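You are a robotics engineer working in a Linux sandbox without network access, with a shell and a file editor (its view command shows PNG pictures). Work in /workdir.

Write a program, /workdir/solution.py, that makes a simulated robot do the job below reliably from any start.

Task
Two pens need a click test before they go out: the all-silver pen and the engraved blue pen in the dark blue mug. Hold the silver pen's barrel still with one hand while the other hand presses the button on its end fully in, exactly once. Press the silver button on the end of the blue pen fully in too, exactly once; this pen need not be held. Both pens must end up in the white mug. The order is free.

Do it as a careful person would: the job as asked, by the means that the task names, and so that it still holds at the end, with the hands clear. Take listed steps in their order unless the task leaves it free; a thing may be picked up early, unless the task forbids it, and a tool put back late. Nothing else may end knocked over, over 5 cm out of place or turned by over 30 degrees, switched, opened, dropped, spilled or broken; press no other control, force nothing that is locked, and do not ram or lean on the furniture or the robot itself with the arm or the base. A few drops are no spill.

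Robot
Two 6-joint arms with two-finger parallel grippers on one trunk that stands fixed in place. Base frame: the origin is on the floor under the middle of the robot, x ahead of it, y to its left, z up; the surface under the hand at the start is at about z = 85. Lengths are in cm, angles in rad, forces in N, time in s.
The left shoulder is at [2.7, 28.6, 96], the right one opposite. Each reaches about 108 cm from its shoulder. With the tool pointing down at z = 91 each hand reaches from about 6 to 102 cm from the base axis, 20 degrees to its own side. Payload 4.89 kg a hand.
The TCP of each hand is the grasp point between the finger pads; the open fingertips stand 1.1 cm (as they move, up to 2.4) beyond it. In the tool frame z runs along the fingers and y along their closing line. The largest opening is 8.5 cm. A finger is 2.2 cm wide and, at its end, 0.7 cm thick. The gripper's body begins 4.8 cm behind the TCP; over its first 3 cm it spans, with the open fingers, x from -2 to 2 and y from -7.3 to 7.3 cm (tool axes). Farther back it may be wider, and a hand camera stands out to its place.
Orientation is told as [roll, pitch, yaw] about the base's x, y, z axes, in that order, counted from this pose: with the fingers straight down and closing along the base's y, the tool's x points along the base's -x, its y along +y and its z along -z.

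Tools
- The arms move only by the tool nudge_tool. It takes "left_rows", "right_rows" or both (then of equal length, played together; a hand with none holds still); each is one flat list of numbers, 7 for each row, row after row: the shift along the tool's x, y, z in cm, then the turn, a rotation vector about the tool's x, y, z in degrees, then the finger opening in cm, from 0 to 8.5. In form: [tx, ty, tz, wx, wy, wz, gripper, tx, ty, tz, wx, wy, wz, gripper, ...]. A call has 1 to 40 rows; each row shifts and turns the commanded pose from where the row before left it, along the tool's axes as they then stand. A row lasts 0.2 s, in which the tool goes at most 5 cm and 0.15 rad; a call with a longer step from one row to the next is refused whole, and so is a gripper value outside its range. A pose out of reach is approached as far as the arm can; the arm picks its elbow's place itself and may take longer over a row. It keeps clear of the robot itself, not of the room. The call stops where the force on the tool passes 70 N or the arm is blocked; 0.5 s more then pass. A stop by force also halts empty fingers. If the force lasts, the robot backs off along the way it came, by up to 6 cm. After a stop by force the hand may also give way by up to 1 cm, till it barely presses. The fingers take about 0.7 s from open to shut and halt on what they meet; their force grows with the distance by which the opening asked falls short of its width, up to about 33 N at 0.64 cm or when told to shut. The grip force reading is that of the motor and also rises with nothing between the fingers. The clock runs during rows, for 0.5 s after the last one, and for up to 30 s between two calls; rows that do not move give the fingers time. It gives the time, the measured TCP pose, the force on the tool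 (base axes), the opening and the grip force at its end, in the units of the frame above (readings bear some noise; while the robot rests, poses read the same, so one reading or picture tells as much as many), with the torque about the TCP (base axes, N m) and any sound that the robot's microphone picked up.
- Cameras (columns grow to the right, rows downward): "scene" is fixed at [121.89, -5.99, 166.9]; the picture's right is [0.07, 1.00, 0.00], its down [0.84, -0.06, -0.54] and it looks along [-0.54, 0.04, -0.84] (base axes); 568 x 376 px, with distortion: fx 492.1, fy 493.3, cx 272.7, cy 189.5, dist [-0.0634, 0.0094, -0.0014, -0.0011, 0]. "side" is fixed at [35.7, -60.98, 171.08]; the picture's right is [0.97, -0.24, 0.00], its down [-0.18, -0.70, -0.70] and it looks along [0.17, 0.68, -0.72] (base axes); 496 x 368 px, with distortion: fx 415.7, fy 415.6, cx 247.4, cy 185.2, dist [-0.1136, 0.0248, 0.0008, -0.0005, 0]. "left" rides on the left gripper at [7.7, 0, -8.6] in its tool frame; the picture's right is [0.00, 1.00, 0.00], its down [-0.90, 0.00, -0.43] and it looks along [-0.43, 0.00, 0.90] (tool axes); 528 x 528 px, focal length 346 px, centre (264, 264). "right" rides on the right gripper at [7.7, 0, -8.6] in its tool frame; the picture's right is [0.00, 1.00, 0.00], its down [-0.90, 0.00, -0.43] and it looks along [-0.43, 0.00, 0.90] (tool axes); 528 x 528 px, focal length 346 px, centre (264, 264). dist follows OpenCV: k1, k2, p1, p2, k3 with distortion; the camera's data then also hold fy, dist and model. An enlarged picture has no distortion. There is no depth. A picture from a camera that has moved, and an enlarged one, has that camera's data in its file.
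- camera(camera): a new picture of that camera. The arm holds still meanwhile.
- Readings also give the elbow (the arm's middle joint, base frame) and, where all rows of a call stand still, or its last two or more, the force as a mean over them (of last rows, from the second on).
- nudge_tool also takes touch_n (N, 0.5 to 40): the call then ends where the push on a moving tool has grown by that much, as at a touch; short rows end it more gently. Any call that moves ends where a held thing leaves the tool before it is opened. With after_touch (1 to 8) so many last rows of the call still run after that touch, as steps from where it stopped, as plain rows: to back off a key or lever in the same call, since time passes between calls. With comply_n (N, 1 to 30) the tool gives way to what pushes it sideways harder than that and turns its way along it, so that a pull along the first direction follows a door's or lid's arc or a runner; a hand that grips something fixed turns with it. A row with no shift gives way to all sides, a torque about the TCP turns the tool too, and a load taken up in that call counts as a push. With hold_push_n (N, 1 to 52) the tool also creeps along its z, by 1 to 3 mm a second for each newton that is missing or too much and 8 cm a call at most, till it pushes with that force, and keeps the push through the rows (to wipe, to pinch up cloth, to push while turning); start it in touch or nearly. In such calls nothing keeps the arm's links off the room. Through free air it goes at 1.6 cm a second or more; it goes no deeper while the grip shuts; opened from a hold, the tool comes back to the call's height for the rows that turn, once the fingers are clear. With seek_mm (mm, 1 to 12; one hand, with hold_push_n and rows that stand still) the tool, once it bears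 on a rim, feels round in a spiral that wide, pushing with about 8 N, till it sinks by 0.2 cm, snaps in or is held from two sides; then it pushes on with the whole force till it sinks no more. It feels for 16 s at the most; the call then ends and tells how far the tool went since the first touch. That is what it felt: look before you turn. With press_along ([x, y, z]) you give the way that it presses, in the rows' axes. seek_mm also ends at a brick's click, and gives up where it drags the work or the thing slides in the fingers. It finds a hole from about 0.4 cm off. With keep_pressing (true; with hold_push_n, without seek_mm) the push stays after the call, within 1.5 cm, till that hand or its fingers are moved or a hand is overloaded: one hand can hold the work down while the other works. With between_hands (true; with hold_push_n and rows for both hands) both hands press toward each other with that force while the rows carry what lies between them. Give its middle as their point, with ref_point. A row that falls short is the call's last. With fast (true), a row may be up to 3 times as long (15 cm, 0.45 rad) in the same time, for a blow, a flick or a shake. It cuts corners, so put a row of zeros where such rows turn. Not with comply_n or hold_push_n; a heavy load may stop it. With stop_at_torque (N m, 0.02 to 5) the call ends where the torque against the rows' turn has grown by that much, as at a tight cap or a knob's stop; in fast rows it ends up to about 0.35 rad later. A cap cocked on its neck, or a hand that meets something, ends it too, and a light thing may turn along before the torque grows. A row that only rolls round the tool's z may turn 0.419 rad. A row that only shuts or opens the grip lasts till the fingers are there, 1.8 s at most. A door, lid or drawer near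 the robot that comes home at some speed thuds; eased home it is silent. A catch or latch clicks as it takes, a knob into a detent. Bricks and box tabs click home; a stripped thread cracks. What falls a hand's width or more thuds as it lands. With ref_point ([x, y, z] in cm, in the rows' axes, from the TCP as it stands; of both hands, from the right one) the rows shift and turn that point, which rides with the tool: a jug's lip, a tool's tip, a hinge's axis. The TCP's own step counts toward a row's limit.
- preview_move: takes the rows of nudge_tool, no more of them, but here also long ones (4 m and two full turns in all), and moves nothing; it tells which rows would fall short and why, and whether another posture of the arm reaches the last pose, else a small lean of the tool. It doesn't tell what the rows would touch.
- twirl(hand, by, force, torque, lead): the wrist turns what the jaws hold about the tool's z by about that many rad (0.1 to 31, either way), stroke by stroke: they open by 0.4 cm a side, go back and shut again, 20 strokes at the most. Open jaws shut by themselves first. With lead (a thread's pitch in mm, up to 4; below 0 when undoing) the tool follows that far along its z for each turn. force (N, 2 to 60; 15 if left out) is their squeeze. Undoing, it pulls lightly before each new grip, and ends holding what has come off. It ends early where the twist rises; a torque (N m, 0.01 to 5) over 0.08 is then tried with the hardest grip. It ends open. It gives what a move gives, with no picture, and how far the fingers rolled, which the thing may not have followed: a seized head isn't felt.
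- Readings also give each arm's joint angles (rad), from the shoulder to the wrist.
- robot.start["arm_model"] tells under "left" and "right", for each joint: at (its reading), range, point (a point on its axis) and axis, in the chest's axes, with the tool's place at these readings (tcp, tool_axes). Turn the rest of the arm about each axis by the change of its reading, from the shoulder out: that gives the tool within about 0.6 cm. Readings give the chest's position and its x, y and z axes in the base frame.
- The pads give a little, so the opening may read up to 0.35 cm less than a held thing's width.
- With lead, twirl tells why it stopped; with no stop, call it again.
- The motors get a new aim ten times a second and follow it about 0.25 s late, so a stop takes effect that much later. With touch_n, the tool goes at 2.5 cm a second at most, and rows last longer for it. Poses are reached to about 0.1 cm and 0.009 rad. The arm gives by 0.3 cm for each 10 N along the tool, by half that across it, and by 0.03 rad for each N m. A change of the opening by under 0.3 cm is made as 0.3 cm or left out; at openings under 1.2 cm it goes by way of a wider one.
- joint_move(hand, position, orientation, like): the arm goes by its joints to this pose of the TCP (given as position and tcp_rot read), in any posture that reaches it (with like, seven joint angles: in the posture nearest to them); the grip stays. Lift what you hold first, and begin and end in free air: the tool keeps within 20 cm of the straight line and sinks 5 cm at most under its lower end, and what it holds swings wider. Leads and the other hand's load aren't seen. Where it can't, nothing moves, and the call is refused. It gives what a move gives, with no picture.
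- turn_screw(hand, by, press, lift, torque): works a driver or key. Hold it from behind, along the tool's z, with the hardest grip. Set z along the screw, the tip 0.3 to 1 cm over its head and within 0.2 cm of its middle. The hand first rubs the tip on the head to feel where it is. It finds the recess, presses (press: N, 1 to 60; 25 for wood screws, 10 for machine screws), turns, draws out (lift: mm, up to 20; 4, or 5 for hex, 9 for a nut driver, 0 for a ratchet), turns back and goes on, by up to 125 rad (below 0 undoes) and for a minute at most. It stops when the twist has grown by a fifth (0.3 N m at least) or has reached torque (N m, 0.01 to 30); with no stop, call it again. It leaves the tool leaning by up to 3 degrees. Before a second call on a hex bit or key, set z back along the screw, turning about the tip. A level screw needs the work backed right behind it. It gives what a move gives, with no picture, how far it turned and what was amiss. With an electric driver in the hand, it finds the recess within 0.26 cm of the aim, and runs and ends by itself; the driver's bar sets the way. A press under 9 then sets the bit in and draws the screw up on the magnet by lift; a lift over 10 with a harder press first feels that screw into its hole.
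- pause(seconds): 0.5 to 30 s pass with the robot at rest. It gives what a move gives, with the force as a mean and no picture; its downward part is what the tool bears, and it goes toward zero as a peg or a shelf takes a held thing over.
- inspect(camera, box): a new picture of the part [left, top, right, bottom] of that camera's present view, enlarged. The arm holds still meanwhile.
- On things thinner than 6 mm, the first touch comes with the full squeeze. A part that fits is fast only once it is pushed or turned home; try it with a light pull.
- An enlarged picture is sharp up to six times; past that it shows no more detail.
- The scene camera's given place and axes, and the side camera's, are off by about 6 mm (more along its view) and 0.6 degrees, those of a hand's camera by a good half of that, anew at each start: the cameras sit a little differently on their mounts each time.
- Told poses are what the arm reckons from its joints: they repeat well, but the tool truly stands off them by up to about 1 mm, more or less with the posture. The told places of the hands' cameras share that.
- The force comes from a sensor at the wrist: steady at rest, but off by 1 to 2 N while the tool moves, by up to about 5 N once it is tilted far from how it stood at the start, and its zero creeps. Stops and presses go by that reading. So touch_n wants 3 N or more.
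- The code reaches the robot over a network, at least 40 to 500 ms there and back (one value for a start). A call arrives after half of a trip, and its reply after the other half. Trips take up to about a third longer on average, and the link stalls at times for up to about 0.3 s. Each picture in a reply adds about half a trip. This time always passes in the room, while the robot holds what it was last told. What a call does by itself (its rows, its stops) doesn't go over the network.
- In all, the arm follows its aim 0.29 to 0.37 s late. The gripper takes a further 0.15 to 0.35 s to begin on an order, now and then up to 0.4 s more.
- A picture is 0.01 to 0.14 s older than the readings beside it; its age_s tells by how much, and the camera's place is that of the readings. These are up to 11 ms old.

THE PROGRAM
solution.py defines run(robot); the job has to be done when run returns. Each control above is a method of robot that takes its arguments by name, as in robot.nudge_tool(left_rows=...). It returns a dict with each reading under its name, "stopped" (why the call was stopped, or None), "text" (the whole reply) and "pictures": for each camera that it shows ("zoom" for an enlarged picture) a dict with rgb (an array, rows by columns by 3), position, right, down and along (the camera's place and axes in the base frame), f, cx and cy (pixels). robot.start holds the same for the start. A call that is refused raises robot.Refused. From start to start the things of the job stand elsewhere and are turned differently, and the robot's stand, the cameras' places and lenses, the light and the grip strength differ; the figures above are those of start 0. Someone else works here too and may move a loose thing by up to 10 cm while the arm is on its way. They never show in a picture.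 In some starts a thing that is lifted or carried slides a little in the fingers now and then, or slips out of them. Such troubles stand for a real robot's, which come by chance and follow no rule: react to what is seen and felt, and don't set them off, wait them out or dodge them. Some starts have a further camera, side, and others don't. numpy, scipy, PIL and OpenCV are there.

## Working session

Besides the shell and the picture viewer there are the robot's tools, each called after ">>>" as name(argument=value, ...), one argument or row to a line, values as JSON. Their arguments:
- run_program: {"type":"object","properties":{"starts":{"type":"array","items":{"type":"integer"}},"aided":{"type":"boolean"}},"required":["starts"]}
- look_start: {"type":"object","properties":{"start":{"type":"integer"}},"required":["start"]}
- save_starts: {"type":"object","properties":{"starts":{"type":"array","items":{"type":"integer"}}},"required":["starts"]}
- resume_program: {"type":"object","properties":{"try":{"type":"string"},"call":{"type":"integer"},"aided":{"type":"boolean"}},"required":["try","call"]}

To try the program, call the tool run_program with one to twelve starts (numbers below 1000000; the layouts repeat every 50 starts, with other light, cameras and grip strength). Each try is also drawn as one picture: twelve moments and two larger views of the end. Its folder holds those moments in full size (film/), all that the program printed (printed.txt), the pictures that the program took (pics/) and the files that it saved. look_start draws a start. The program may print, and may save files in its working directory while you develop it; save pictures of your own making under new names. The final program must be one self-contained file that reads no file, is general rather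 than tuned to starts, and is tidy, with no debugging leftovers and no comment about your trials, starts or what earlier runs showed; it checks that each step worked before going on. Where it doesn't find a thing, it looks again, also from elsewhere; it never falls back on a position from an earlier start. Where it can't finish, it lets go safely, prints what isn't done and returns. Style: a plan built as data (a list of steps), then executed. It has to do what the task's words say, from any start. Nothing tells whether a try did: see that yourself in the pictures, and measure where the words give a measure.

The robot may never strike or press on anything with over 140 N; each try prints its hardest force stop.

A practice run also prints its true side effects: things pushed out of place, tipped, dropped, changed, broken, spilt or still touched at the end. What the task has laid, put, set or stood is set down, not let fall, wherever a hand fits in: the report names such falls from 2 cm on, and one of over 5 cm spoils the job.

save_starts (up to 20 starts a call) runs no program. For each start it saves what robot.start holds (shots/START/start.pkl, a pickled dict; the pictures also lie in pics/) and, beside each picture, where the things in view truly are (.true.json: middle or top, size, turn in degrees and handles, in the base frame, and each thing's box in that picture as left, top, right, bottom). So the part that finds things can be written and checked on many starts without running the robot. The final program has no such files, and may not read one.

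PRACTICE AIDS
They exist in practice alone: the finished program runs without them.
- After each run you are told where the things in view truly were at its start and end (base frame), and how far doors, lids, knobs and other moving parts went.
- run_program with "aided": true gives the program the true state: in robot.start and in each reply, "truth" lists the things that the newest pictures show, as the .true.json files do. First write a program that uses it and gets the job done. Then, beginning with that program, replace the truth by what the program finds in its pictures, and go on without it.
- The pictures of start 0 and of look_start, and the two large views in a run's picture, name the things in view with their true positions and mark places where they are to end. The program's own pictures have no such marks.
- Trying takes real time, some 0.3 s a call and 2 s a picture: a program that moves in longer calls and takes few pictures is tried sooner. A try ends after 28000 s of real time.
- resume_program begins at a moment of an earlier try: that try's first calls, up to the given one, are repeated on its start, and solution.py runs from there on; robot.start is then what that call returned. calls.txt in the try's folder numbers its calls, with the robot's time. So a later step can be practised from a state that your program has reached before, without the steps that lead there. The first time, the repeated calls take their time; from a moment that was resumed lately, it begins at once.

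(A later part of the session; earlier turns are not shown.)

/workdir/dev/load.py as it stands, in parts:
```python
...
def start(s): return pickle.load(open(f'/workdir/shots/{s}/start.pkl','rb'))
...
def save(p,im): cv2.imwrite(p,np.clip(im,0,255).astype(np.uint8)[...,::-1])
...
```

View /workdir/v/m.png

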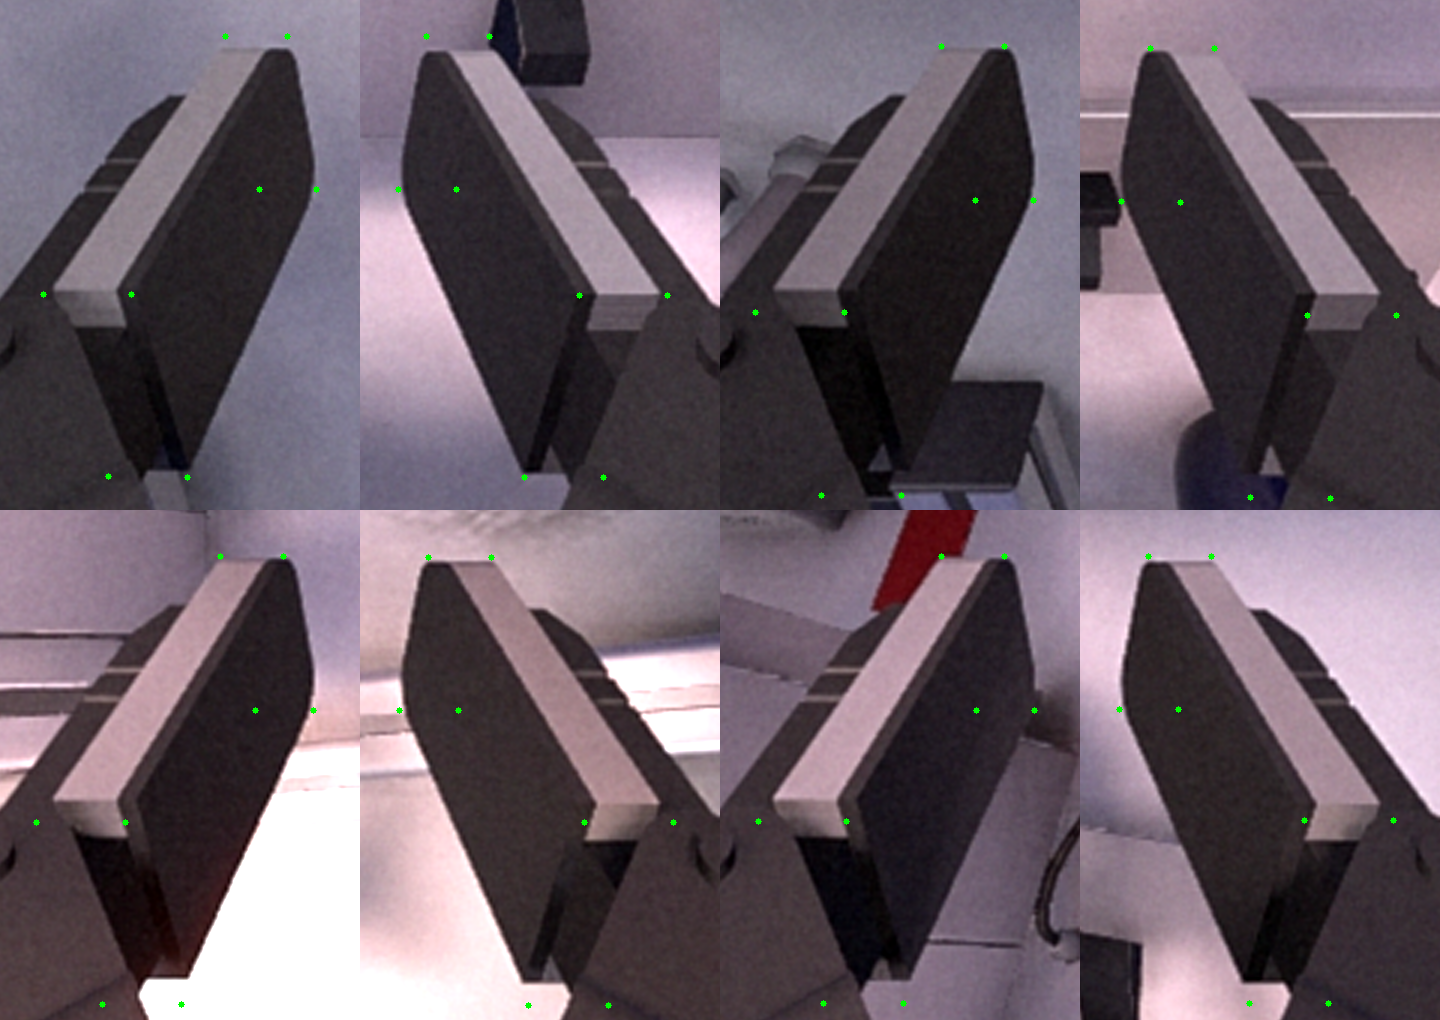

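```bash
cd /workdir; ls; ls dev runs; wc -l dev/*.py; cat dev/p0_head.py dev/p1_kin.py
```

```text
dev
pics
runs
shots
solution.py
start0
summ.py
v
dev:
__pycache__
aid.py
drv.py
geo.py
kin.py
load.py
mont.py
p0_head.py
p1_kin.py
p2_room.py
p3_view.py
p4_rig.py

runs:
002_start1
004_start0
005_start0
006_start0
007_start0
008_start0
009_start1
009_start2
009_start3
009_start4
009_start5
009_start6
009_start7
009_start8
   30 dev/aid.py
   50 dev/drv.py
   36 dev/geo.py
  102 dev/kin.py
   11 dev/load.py
   13 dev/mont.py
    8 dev/p0_head.py
  118 dev/p1_kin.py
  102 dev/p2_room.py
  128 dev/p3_view.py
  122 dev/p4_rig.py
  720 total
import cv2
import numpy as np
from scipy import ndimage
from scipy.optimize import least_squares
from scipy.sparse.csgraph import dijkstra
from scipy.spatial.transform import Rotation


# ---------------------------------------------------------------- geometry and arm model

UP = np.array([0.0, 0.0, 1.0])
DOWNWARD = np.diag([-1.0, 1.0, -1.0])
OTHER = {"left": "right", "right": "left"}
MIRROR = {"right": np.ones(3), "left": np.array([1.0, -1.0, 1.0])}
BASE = np.array([6.0, -42.0, 96.0])
UPPER, FORE, SIDE, LINK, TOOL = 42.5, 39.2, 13.4, 10.0, 24.2
JOINT_LOW = np.array([-1.2, -1.0, 0.22, -0.9, 0.35, -2.93])
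JOINT_HIGH = np.array([1.5, 1.8, 2.7, 4.6, 2.75, 2.93])
FINGER_TIP, FINGER_HALF, FINGER_THICK = 2.4, 1.1, 0.7
WIDE = 8.5
ARM_BALLS, OWN_BALLS = 21, 15


def unit(v):
    v = np.asarray(v, float)
    return v / np.linalg.norm(v, axis=-1, keepdims=True)


def across(v, axis):
    """The part of v that is square to the unit vector axis."""
    return v - axis * (np.asarray(v, float) @ axis)


def heading(turn, dip=0.0):
    """Unit vector from a compass angle and a dip under the horizon, in degrees."""
    t, d = np.radians([turn, dip])
    return np.array([np.cos(t) * np.cos(d), np.sin(t) * np.cos(d), -np.sin(d)])


def aim(z, x_hint):
    """Tool axes (columns) with the fingers along z and the camera's side toward x_hint."""
    z = unit(z)
    x = unit(across(x_hint, z))
    return np.column_stack([x, np.cross(z, x), z])


def turned(axis, degrees):
    return Rotation.from_rotvec(np.asarray(axis) * np.radians(degrees)).as_matrix()


def chain(q):
    """Side axis, elbow, wrist, wrist link, TCP and tool axes of the right arm, for rows of joint angles."""
    q = np.atleast_2d(q).T[..., None]
    out = np.hstack([np.cos(q[0]), np.sin(q[0]), 0 * q[0]])
    side = np.cross(UP, out)
    pitch = q[1] + q[2]
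    elbow = BASE + UPPER * (out * np.sin(q[1]) + UP * np.cos(q[1]))
    wrist = elbow + FORE * (out * np.sin(pitch) + UP * np.cos(pitch))
    link = out * np.cos(pitch - q[3]) - UP * np.sin(pitch - q[3])
    z = side * np.cos(q[4]) - np.cross(link, side) * np.sin(q[4])
    x = -link * np.cos(q[5]) - np.cross(z, link) * np.sin(q[5])
    tcp = wrist + SIDE * side + LINK * link + TOOL * z
    return side, elbow, wrist, link, tcp, np.stack([x, np.cross(z, x), z], axis=-1)


def forward(hand, q):
    m = MIRROR[hand]
    tcp, axes = chain(q)[4:]
    return tcp * m, axes * np.outer(m, m)


def inverse(hand, places, axes):
    """Elbow-up joint angles for rows of poses; a row is NaN where the pose is out of reach."""
    m = MIRROR[hand]
    axes = np.reshape(axes, (-1, 3, 3)) * np.outer(m, m)
    x, z = axes[..., 0], axes[..., 2]
    c = np.atleast_2d(places) * m - TOOL * z - BASE
    with np.errstate(invalid="ignore", divide="ignore"):
        pan = np.arctan2(c[:, 1], c[:, 0]) - np.arcsin(SIDE / np.hypot(c[:, 0], c[:, 1]))
        out = np.column_stack([np.cos(pan), np.sin(pan), 0 * pan])
        side = np.cross(UP, out)
        link = unit(np.cross(z, side))
        wrist = c - LINK * link
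        far, high = (wrist * out).sum(1), wrist[:, 2]
        bend = np.arccos((far ** 2 + high ** 2 - UPPER ** 2 - FORE ** 2) / (2 * UPPER * FORE))
        lift = np.arctan2(far, high) - np.arctan2(FORE * np.sin(bend), UPPER + FORE * np.cos(bend))
        nod = lift + bend + np.pi / 2 - np.arctan2((link * out).sum(1), link[:, 2])
        roll = np.arctan2(-(x * np.cross(z, link)).sum(1), -(x * link).sum(1))
        q = np.column_stack([pan, lift, bend, (nod + 1.4) % (2 * np.pi) - 1.4, np.arccos((z * side).sum(1)), roll])
    q[~((q > JOINT_LOW) & (q < JOINT_HIGH)).all(1)] = np.nan
    return q


def hand_balls(opening):
    """Balls (x, y, z, radius) that cover the wrist, camera and gripper; the last four are the fingers."""
    half = opening / 2
    balls = [(0, 0, z, 4.8) for z in (-26.5, -22, -18)] + [(0, 0, z, 4.2) for z in (-14.5, -11)]
    balls += [(0, 0, -7, 2.9), (8.3, 0, -10, 2.6), (5, 0, -11, 2.0)]
    for s in (-1, 1):
        balls += [(0, s * (3.6 + half * 0.45), -6, 2.2), (0, s * (2.0 + half * 0.8), -3, 1.8)]
    tip = FINGER_TIP - 1.3 * (opening / WIDE) ** 2
    balls += [(0, s * (half + 0.4), z, 1.1) for s in (-1, 1) for z in (tip - 3, tip - 1.1)]
    return np.array(balls, float)


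def arm_balls(hand, q, tool_balls):
    """Centres (pose, ball, xyz) and radii of balls that cover the arm and the given balls of its tool."""
    side, elbow, wrist, link, tcp, axes = chain(q)
    m = MIRROR[hand]
    parts = [(BASE + 13.8 * side + t * (elbow - BASE), 6.4) for t in np.linspace(0.2, 1, 6)]
    parts += [(elbow + d * side, 6.6) for d in (1.5, 8, 16)]
    parts += [(elbow + 0.7 * side + t * (wrist - elbow), 4.6) for t in np.linspace(0.15, 0.9, 8)]
    parts += [(wrist + d * side, 5.0) for d in (-2, 5)] + [(wrist + SIDE * side + d * link, 5.0) for d in (-2.5, 3)]
    tool = tcp[:, None] + np.einsum("nij,bj->nbi", axes, tool_balls[:, :3] * m)
    centres = np.concatenate([np.stack([c for c, _ in parts], axis=1), tool], axis=1)
    return centres * m, np.concatenate([[r for _, r in parts], tool_balls[:, 3]])


def rows_through(places, axes, opening):
    """Rows for nudge_tool that lead through these poses, starting from the first."""
    back = np.transpose(axes[:-1], (0, 2, 1))
    shifts = np.einsum("nij,nj->ni", back, np.diff(places, axis=0))
    turns = np.degrees(Rotation.from_matrix(back @ axes[1:]).as_rotvec())
    return np.column_stack([shifts, turns, np.full(len(shifts), opening)])
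```

```bash
cd /workdir; cat dev/p2_room.py dev/p3_view.py
```

```text
# ---------------------------------------------------------------- the room and paths through it

BENCH = 85.0
LAMP_HEIGHT = 1.9
# Fixed parts of the laser cell as boxes (low corner, high corner), from the spot on the bench under its red lamp.
FURNITURE = np.array([
    [(-49, -69.5, -6), (60.5, 99.5, 0)],            # bench
    [(-17.5, -58.5, 0), (-13.5, 11.5, 2)],          # sill
    [(-22, 10.5, 0), (-12.5, 15.5, 120)],           # left door post
    [(-22.5, 5.5, 33), (-13.5, 11.5, 55)],          # door switch
    [(-13.5, 3.5, 0), (-1.5, 13.5, 120)],           # left corner post
    [(-1.5, 3.5, 26), (22.5, 10.5, 120)],           # side hatch
    [(15.5, 3, 0), (60.5, 13.5, 120)],              # left wall
    [(-27.5, -73.5, 0), (-20.5, -61.5, 95)],        # open door, outer part
    [(-22.5, -69.5, 0), (-12.5, -56.5, 95)],        # open door, hinge part
    [(-13.5, -63.5, 0), (60.5, -55, 95)],           # right wall
    [(-12, -56.5, 43.5), (40.5, -6.5, 70)],         # beams and laser head
    [(-12.5, -56.5, 37), (7.5, -53.5, 60)],         # beam bracket
    [(-24.5, -35.5, 60), (-14.5, 11.5, 120)],       # raised front door
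    [(-6.5, -55.5, 0), (5.5, -41.5, 8)],            # hoses
    [(6.5, -48.5, 0), (29.5, -38, 5)],              # rail
    [(17.5, -24, 0), (33.5, 2.5, 2.5)],             # tooling block
    [(-7.5, -24, 0), (1, -5.5, 0.5)],               # pen fixture
    [(-5, -19.5, 0), (-1, -12.5, 3)],               # its two rests
    [(-4.5, -2.5, 0), (2, 2.5, 4.5)],               # lamp
    [(-23.5, 15.5, 0), (-2.5, 99.5, 4)],            # pen tray and desk things
    [(0.5, 15.5, 0), (25.5, 66.5, 36)],             # control box
], float)
MAST = np.array([[(-9, -7, 70), (9, 7, 150)], [(-10, -11, 145), (13, 11, 175)], [(-12, -56, 60), (18, 56, 81)]], float)


def box_gaps(points, boxes):
    d = np.abs(points[..., None, :] - boxes.mean(1)) - (boxes[:, 1] - boxes[:, 0]) / 2
    return (np.linalg.norm(np.maximum(d, 0), axis=-1) + np.minimum(d.max(-1), 0)).min(-1)


class Room:
    """What the arms must keep clear of: the furniture, once the cell is found, and the mugs."""

    def __init__(self):
        self.origin = None
        self.axes = np.eye(3)
        self.cans = {}

    def local(self, points):
        return (points - self.origin) @ self.axes

    def world(self, points):
        return np.asarray(points, float) @ self.axes.T + self.origin

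    def gaps(self, points, skip=()):
        """Distance of each point from the nearest obstacle."""
        gaps = box_gaps(points, MAST)
        if self.origin is None:
            return np.minimum(gaps, points[..., 2] - BENCH - 14)
        gaps = np.minimum(gaps, box_gaps(self.local(points), FURNITURE))
        for name, (centre, radius, top) in self.cans.items():
            if name not in skip:
                out = np.linalg.norm(points[..., :2] - centre[:2], axis=-1) - radius
                over = points[..., 2] - top
                gaps = np.minimum(gaps, np.hypot(np.maximum(out, 0), np.maximum(over, 0))
                                  + np.minimum(np.maximum(out, over), 0))
        return gaps


def joint_distance(a, b):
    return np.linalg.norm((a - b) * [3, 3, 2, 1.2, 1.2, 0.6], axis=-1)


def find_route(clearance, start, goal, margin):
    """Joint-space corners of a short path that keeps the margin (a lazy roadmap), or None."""
    margin = min(margin, clearance(np.array([start, goal])).min() - 0.2)

    def free(a, b):
        return clearance(np.linspace(a, b, int(joint_distance(a, b) / 0.07) + 2)).min() >= margin

    if free(start, goal):
        return [start, goal]
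    rng = np.random.default_rng(0)
    for spread in (0.15, 0.3, 0.5):
        mix = np.clip(rng.uniform(-0.2, 1.2, (500, 1)), 0, 1)
        nodes = np.clip(start + mix * (goal - start) + rng.normal(0, spread, (500, 6)), JOINT_LOW, JOINT_HIGH)
        nodes = np.vstack([start, goal, nodes[clearance(nodes) > margin + 0.5][:120]])
        cost = joint_distance(nodes[:, None], nodes) + 0.15
        checked = set()
        for _ in range(250):
            before = dijkstra(cost, indices=0, return_predecessors=True)[1]
            if before[1] < 0:
                break
            path = [1]
            while path[-1] != 0:
                path.append(before[path[-1]])
            for a, b in zip(path, path[1:]):
                if (a, b) not in checked and not free(nodes[a], nodes[b]):
                    cost[a, b] = cost[b, a] = 0
                    break
                checked.add((a, b))
            else:
                return list(nodes[path[::-1]])
    return None


# ---------------------------------------------------------------- pictures


class View:
    """One picture of a hand camera, in which outlines of known shapes can be scored."""

    def __init__(self, picture, shift=0.0, covering=None):
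        self.rgb = np.asarray(picture["rgb"], np.float32)
        self.position = np.asarray(picture["position"], float) + shift
        self.axes = np.array([picture["right"], picture["down"], picture["along"]], float)
        self.f, self.centre = picture["f"], np.array([picture["cx"], picture["cy"]])
        self.free = np.ones(self.rgb.shape[:2], np.float32)
        self.tensors = {}
        if covering is not None:
            self.cover(*covering)

    def cover(self, centres, radii):
        """Marks the pixels that these balls (parts of the robot) may hide."""
        height, width = self.free.shape
        v, u = np.mgrid[2:height:4, 2:width:4]
        centres = centres - self.position
        distance = np.linalg.norm(centres, axis=1)
        around = distance > radii + 0.5
        cosines = self.rays(np.stack([u, v], axis=-1)) @ unit(centres[around]).T
        hidden = (cosines > np.sqrt(1 - (radii[around] / distance[around]) ** 2)).any(-1)
        self.free = cv2.resize((~hidden).astype(np.float32), (width, height))

    def rays(self, pixels):
        flat = (np.asarray(pixels, float) - self.centre) / self.f
        return unit(flat @ self.axes[:2] + self.axes[2])

    def on_level(self, pixels, z):
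        rays = self.rays(pixels)
        return self.position + rays * (z - self.position[2]) / rays[..., 2:]

    def project(self, points):
        local = (points - self.position) @ self.axes.T
        return local[..., :2] * self.f / np.maximum(local[..., 2:], 1e-3) + self.centre

    @staticmethod
    def sample(image, pixels):
        flat = np.clip(pixels.reshape(-1, 2) - 0.5, -9, 9000).astype(np.float32)
        padded = np.resize(flat, (len(flat) // 1024 + 1, 1024, 2))
        values = cv2.remap(image, padded, None, cv2.INTER_LINEAR)
        return values.reshape(-1, *image.shape[2:])[:len(flat)].reshape(pixels.shape[:-1] + image.shape[2:])

    def colour(self, points):
        return self.sample(self.rgb, self.project(points))

    def tensor(self, blur):
        """Edge strength (0 to 1) by doubled direction, and the free mask, at a blur in pixels."""
        blur = 1.4 ** np.round(np.log(max(blur, 0.8)) / np.log(1.4))
        if blur not in self.tensors:
            image = cv2.GaussianBlur(np.log(self.rgb + 20), (0, 0), blur)
            gx, gy = (cv2.Sobel(image, cv2.CV_32F, *d, scale=blur / 8) for d in ((1, 0), (0, 1)))
            xx, yy, xy = (gx * gx).mean(2), (gy * gy).mean(2), (gx * gy).mean(2)
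            size = np.sqrt(xx + yy) + 1e-6
            scale = self.free / (size * (size + 0.015 + 2 * np.median(size)))
            self.tensors[blur] = np.dstack([(xx - yy) * scale, 2 * xy * scale, self.free]).astype(np.float32)
        return self.tensors[blur]

    def edges(self, points, tangents, slack):
        """How well edges run through the points along the tangents (within slack cm), and which points show."""
        pixels = self.project(points)
        way = self.project(points + 0.05 * tangents) - pixels
        dx, dy = way[..., 0], way[..., 1]
        distance = np.linalg.norm(points.reshape(-1, 3)[::37].mean(0) - self.position)
        t = self.sample(self.tensor(slack * self.f / distance), pixels)
        return (t[..., 0] * (dy * dy - dx * dx) - 2 * t[..., 1] * dx * dy) / (dx * dx + dy * dy + 1e-9), t[..., 2]


def match(views, outline, slack):
    """Mean edge support, per guess, of outline(view) = (points, tangents, weights); unseen parts count little."""
    support = weight = 0.0
    for view in views:
        points, tangents, weights = outline(view)
        edges, free = view.edges(points, tangents, slack)
        support = support + (edges * weights).sum(-1)
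        weight = weight + ((0.75 * free + 0.25) * weights).sum(-1)
    return support / (weight + 1e-6)


def climb(score, guess, spread, slack, finest):
    """Improves a guess by ever smaller clouds of trials; score(trials, slack) rates them. Gives guess and rating."""
    rng = np.random.default_rng(0)
    guess, spread = np.asarray(guess, float), np.asarray(spread, float)
    for shrink in 0.72 ** np.arange(11):
        trials = guess + spread * shrink * rng.normal(size=(60 * len(guess), len(guess)))
        trials[0] = guess
        order = np.argsort(-score(trials, max(finest, slack * shrink)))
        guess = trials[order[:4]].mean(0)
    return guess, float(score(guess[None], finest)[0])


def grid(*ranges):
    return np.stack(np.meshgrid(*ranges, indexing="ij"), axis=-1).reshape(-1, len(ranges))


def segments(pairs, spacing):
    """Points and tangents along straight edges."""
    points, tangents = [], []
    for a, b in np.asarray(pairs, float):
        count = max(2, int(np.linalg.norm(b - a) / spacing))
        points += list(a + (b - a) * (np.arange(count)[:, None] + 0.5) / count)
        tangents += [unit(b - a)] * count
    return np.array(points), np.array(tangents)


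def mount_shift(picture, place, axes, opening):
    """How far (tool axes) a hand camera sits off its told place, from where its open finger pads show."""
    tip, root, x = 1.1, -2.6, FINGER_HALF
    pairs = []
    for side in (-1, 1):
        inner, outer = side * opening / 2, side * (opening / 2 + FINGER_THICK)
        pairs += [((x, y, root), (x, y, tip)) for y in (inner, outer)] + [((-x, inner, root), (-x, inner, tip))]
        pairs += [((x, inner, z), (x, outer, z)) for z in (root, tip)] * 2 + [((x, inner, tip), (-x, inner, tip))]
    points, tangents = segments(pairs, 0.3)
    view = View(picture)

    def score(shifts, slack):
        moved = place + (points - shifts[:, None]) @ axes.T
        return match([view], lambda _: (moved, tangents @ axes.T, np.ones(len(points))), slack)

    trials = grid(*[np.arange(-0.9, 0.91, 0.12)] * 3)
    shift, rating = climb(score, trials[np.argmax(score(trials, 0.08))], [0.1] * 3, 0.08, 0.03)
    return shift, rating
```

```bash
cd /workdir; cat dev/p4_rig.py dev/aid.py dev/load.py solution.py
```

```text
# ---------------------------------------------------------------- driving the robot


class Trouble(Exception):
    """A step did not work out; the plan may try it again."""


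class Rig:
    """The robot with its latest readings, moved along paths that keep clear of the room."""

    def __init__(self, robot):
        self.robot = robot
        self.state = robot.start
        self.room = Room()
        self.opening = {"left": WIDE, "right": WIDE}
        self.load = {"left": np.zeros((0, 4)), "right": np.zeros((0, 4))}
        self.clicks = 0

    def pose(self, hand):
        turn = Rotation.from_euler("xyz", self.state[hand + "_tcp_rot"]).as_matrix()
        return np.array(self.state[hand + "_position"], float), turn @ DOWNWARD

    def joints(self, hand):
        return np.delete(self.state[hand + "_joint angles"], 2)

    def force(self, hand):
        return np.array(self.state[hand + "_contact_force"], float)

    def width(self, hand):
        return self.state[hand + "_opening"]

    def balls(self, hand, q=None, opening=None):
        tool = np.vstack([self.load[hand], hand_balls(self.opening[hand] if opening is None else opening)])
        return arm_balls(hand, self.joints(hand) if q is None else q, tool)

    def clearance(self, hand, q, opening=None, close_work=False, skip=(), alone=False):
        """Least gap of the arm, for rows of joint angles; close work leaves the fingers and their load out."""
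        centres, radii = self.balls(hand, q, opening)
        keep = np.ones(len(radii), bool)
        if close_work:
            keep[-4:] = keep[ARM_BALLS:ARM_BALLS + len(self.load[hand])] = False
        tool = np.arange(len(radii)) >= ARM_BALLS
        gaps = np.concatenate([self.room.gaps(centres[:, ~tool]) - radii[~tool],
                               self.room.gaps(centres[:, tool & keep], skip) - radii[tool & keep]], axis=1).min(1)
        own = np.linalg.norm(centres[:, tool, None] - centres[:, None, :OWN_BALLS], axis=-1)
        own -= radii[tool, None] + radii[:OWN_BALLS]
        gaps = np.minimum(gaps, own.min((1, 2)) + 1.5)
        if not alone:
            others, other_radii = self.balls(OTHER[hand])
            apart = np.linalg.norm(centres[:, keep, None] - others[0], axis=-1) - radii[keep, None] - other_radii
            gaps = np.minimum(gaps, apart.min((1, 2)))
        return np.nan_to_num(gaps, nan=-99)

    def send(self, hand, rows, **options):
        """Plays rows; gives the reason where the robot stopped early."""
        for first in range(0, len(rows), 40):
            flat = [float(v) for row in rows[first:first + 40] for v in row]
            self.state = self.robot.nudge_tool(**{hand + "_rows": flat}, **options)
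            self.clicks += sum(line.count("click") for line in self.state["text"].splitlines()
                               if line.startswith("heard"))
            LOG(self, hand)
            if self.state["stopped"]:
                return self.state["stopped"]
        return None

    def grip(self, hand, opening):
        self.opening[hand] = opening
        self.send(hand, [[0] * 6 + [opening]] * 2)

    def line(self, hand, place, axes=None, step=1.5, **options):
        """Straight move in steps of at most step cm; gives the reason where it stopped early."""
        start, start_axes = self.pose(hand)
        turn = Rotation.from_matrix(start_axes.T @ (start_axes if axes is None else axes)).as_rotvec()
        count = int(max(np.linalg.norm(place - start) / step, np.linalg.norm(turn) / 0.07)) + 1
        t = np.linspace(0, 1, count + 1)[:, None]
        rows = rows_through(start + t * (place - start), start_axes @ Rotation.from_rotvec(t * turn).as_matrix(),
                            self.opening[hand])
        return self.send(hand, rows, **options)

    def glide(self, hand, place, axes=None, step=1.5):
        """Straight move that has to arrive."""
        stopped = self.line(hand, place, axes, step)
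        if stopped:
            raise Trouble(stopped)

    def travel(self, hand, goal, margin=2.0):
        """Goes to these joint angles by a path that keeps clear; a load stays low and over the bench."""
        def clearance(q):
            gaps = self.clearance(hand, q)
            if len(self.load[hand]):
                tcp = self.room.local(forward(hand, q)[0])
                inside = np.minimum(tcp[:, :2] - FURNITURE[0, 0, :2], 30 - tcp[:, 2:]).min(1)
                gaps = np.minimum(gaps, inside)
            return gaps

        corners = find_route(clearance, self.joints(hand), goal, margin)
        if corners is None:
            raise Trouble(f"no clear way for the {hand} arm")
        for a, b in zip(corners, corners[1:]):
            places, axes = forward(hand, np.linspace(a, b, 21))
            rows = rows_through(places, axes, 0)
            size = max(np.linalg.norm(rows[:, :3], axis=1).max() / 4, np.linalg.norm(rows[:, 3:6], axis=1).max() / 7)
            t = np.linspace(0, 1, int(size * 20 * 1.3) + 3)[:, None]
            places, axes = forward(hand, a + (b - a) * (t - 0.3 * np.sin(2 * np.pi * t) / (2 * np.pi)))
            places[0], axes[0] = self.pose(hand)
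            stopped = self.send(hand, rows_through(places, axes, self.opening[hand]))
            if stopped:
                raise Trouble(stopped)

    def reach(self, hand, places, axes, costs=0.0, margin=2.0):
        """Travels to the best of these poses and gives its index; low costs and short ways count as good."""
        q = inverse(hand, places, axes)
        gaps = self.clearance(hand, q)
        costs = costs + 0.3 * joint_distance(q, self.joints(hand)) - 0.3 * np.minimum(gaps, margin + 3)
        costs[~(gaps > margin)] = np.inf
        if not np.isfinite(costs).any():
            raise Trouble(f"no clear pose for the {hand} arm")
        best = int(np.argmin(costs))
        self.travel(hand, q[best], margin)
        return best


import pickle,os
for f in ('p0_head','p1_kin','p2_room','p4_rig'): exec(open(f'/workdir/dev/{f}.py').read())
def LOG(s,h):
    r=s.state
    extra=[l for l in r['text'].split('\n') if not l.startswith(('left','right','chest','clock','stopped'))]
    print(h[0],'t',r['clock'],r[h+'_position'],'F',r[h+'_contact_force'],'op',r[h+'_opening'],r[h+'_finger_force'],r['stopped'] or '',extra or '')
def shot(rig,h,name=None,at=None,k=4):
    r=rig.robot.camera(camera=h);c=r['pictures'][h]
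    d={'pic':c,'truth':r.get('truth'),'r':{k:v for k,v in rig.state.items() if k!='pictures'}}
    if at is not None:
        v=np.array([c['right'],c['down'],c['along']])@(np.array(at)-c['position']);u=v[:2]/v[2]*c['f']+[c['cx'],c['cy']];w=264/k
        u=np.clip(u,w,np.array(c['rgb'].shape[1::-1])-w)
        d['zoom']=rig.robot.inspect(camera=h,box=[int(u[0]-w),int(u[1]-w),int(u[0]+w),int(u[1]+w)])['pictures']['zoom']
    if name: pickle.dump(d,open(name+'.pkl','wb'))
    return d
def things(T,name): return [t for t in T if t['name']==name]
def aided(robot):
    rig=Rig(robot);T=robot.start['truth']
    p=things(T,'narrow hinged door')[0]['pivot'];off=np.array([p[0]-67.2,p[1]+44.8,0])
    rig.room.origin=off+[84.6,13.6,85]
    m=[t for t in things(T,'mug') if t['size'][2]<10][0];y=np.radians(m['yaw'])
    c=np.array(m['centre'])-1.9*np.array([np.cos(y),np.sin(y),0])
    h=np.array(m['handles'][0]);c2=h-5.35*np.array([np.cos(y),np.sin(y),0])
    rig.room.cans={'white':(c2,7.8,94.5),'blue':(off+[94.9,5.0,85],7.8,97.7)}
    return rig,off
def inhand(rig,h,T,name):
    p,A=rig.pose(h)
    for t in things(T,name)+things(T,'pen button'):
        if np.linalg.norm(t['centre']-p)<14: print('   in hand',t['name'],(A.T@(t['centre']-p)).round(2),(A.T@t['axis']).round(2) if 'axis' in t else '',t.get('now',''))
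        elif t['name']==name and t['centre'][1]<25: print('   far',t)
import pickle,os,sys,json,glob,time
for f in sorted(glob.glob('/workdir/dev/p[0-9]*_*.py')): exec(compile(open(f).read(),f,'exec'))
def start(s): return pickle.load(open(f'/workdir/shots/{s}/start.pkl','rb'))
def truth(s): return json.load(open(f'/workdir/shots/{s}/pics/000_scene.true.json'))['things']
def offs(T):
    p=[t for t in T if t['name']=='narrow hinged door'][0]['pivot']
    return np.array([p[0]-67.2,p[1]+44.8,0])
def posef(r,h): return np.array(r[h+'_position'],float),Rotation.from_euler('xyz',r[h+'_tcp_rot']).as_matrix()@DOWNWARD
def save(p,im): cv2.imwrite(p,np.clip(im,0,255).astype(np.uint8)[...,::-1])
def rect(view,z,x0,x1,y0,y1,res):
    X,Y=np.meshgrid(np.arange(x0,x1,res),np.arange(y0,y1,res));return view.colour(np.dstack([X,Y,0*X+z]))
import sys;sys.path.insert(0,'/workdir/dev')
from aid import *
def run(robot):
    sys.stdout=open('log.txt','w',buffering=1)
    rig,off=aided(robot);h='right'
    a=unit([.26,-.42,.87]);top=off+np.array([97.1,1.6,97.0])-.55*a
    rig.reach('left',[off+[46,28,108]],[aim(heading(-60,45),[0,0,-1])])
    rig.opening[h]=2.6
    A=aim(heading(22,27),a)
    tcp=top-.65*a-A@[-1.1,0,1.7]
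    rig.reach(h,[tcp+7*a-3*A[:,2]],[A],margin=1.0)
    T=shot(rig,h,'g0',top,3)['truth']
    print('ALL',[(t['name'],(t['centre']-off).round(1).tolist()) for t in T if t['centre'][1]-off[1]<15 and 'door' not in t['name']])
    rig.glide(h,tcp+1*a,A)
    rig.glide(h,tcp,A,.3)
    rig.grip(h,0)
    inhand(rig,h,shot(rig,h,'g1',top,2)['truth'],'engraved ballpoint pen')
    try:
        rig.glide(h,tcp+3*a,A,1)
        inhand(rig,h,shot(rig,h)['truth'],'engraved ballpoint pen')
        rig.glide(h,tcp+[-4,-4,12.5],A,1.5)
        inhand(rig,h,shot(rig,h)['truth'],'engraved ballpoint pen')
        for p in ([-10,-12,10],[-25,-12,14],[-38,-5,15],[-45,-10,15],[-35,-12,15],[-45,-5,15]):
            rig.glide(h,tcp+p,A,3)
            inhand(rig,h,shot(rig,h)['truth'],'engraved ballpoint pen')
    except Trouble as e:
        print('TROUBLE',e)
        robot.pause(seconds=2)
        inhand(rig,h,shot(rig,h,'lost')['truth'],'engraved ballpoint pen')
```

View /workdir/start0/pics/000_scene.png

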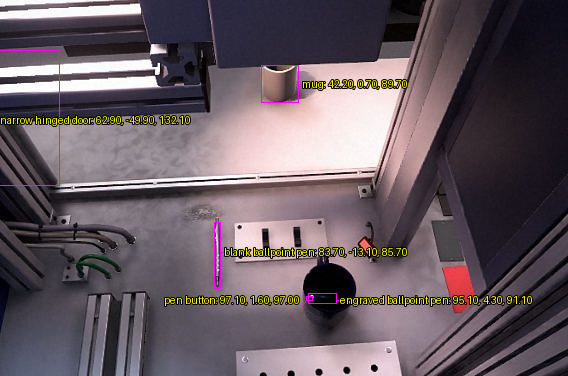

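View /workdir/start0/pics/000_right.png

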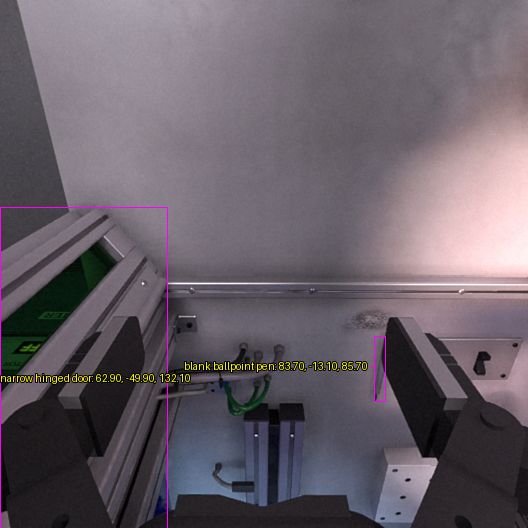

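View /workdir/start0/pics/000_left.png

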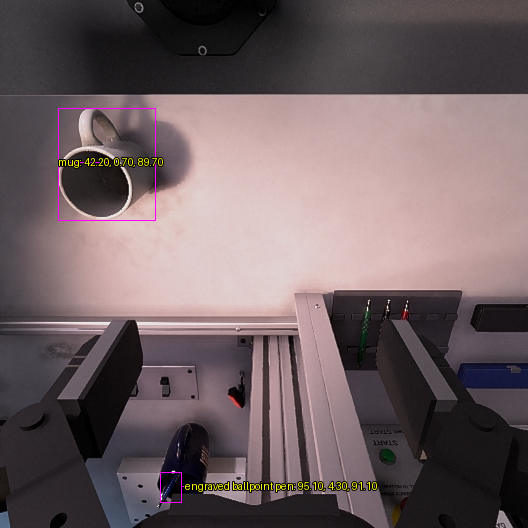

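```bash
cd /workdir; cat > /tmp/a.py <<'E'
exec(open('/workdir/dev/load.py').read())
ims=[]
for s,h in ((0,'right'),(3,'left'),(7,'right'),(12,'left')):
    p=start(s)['pictures'][h]['rgb'].astype(np.float32)
    c=p[290:500,350:528]
    c=255*(c/255)**0.6
    ims.append(cv2.resize(c,None,fx=3,fy=3,interpolation=cv2.INTER_CUBIC))
save('v/f.png',np.vstack([np.hstack(ims[:2]),np.hstack(ims[2:])]))
print([start(s)['right_opening'] for s in range(10)],[start(s)['pictures']['right']['f'] for s in range(10)],[start(s)['pictures']['right']['rgb'].shape for s in range(10)])
E
python /tmp/a.py
```

```text
[8.53, 8.53, 8.53, 8.53, 8.53, 8.53, 8.53, 8.51, 8.52, 8.53] [345.5, 345.5, 345.5, 345.5, 345.5, 345.5, 345.5, 345.5, 345.5, 345.5] [(528, 528, 3), (528, 528, 3), (528, 528, 3), (528, 528, 3), (528, 528, 3), (528, 528, 3), (528, 528, 3), (528, 528, 3), (528, 528, 3), (528, 528, 3)]
```

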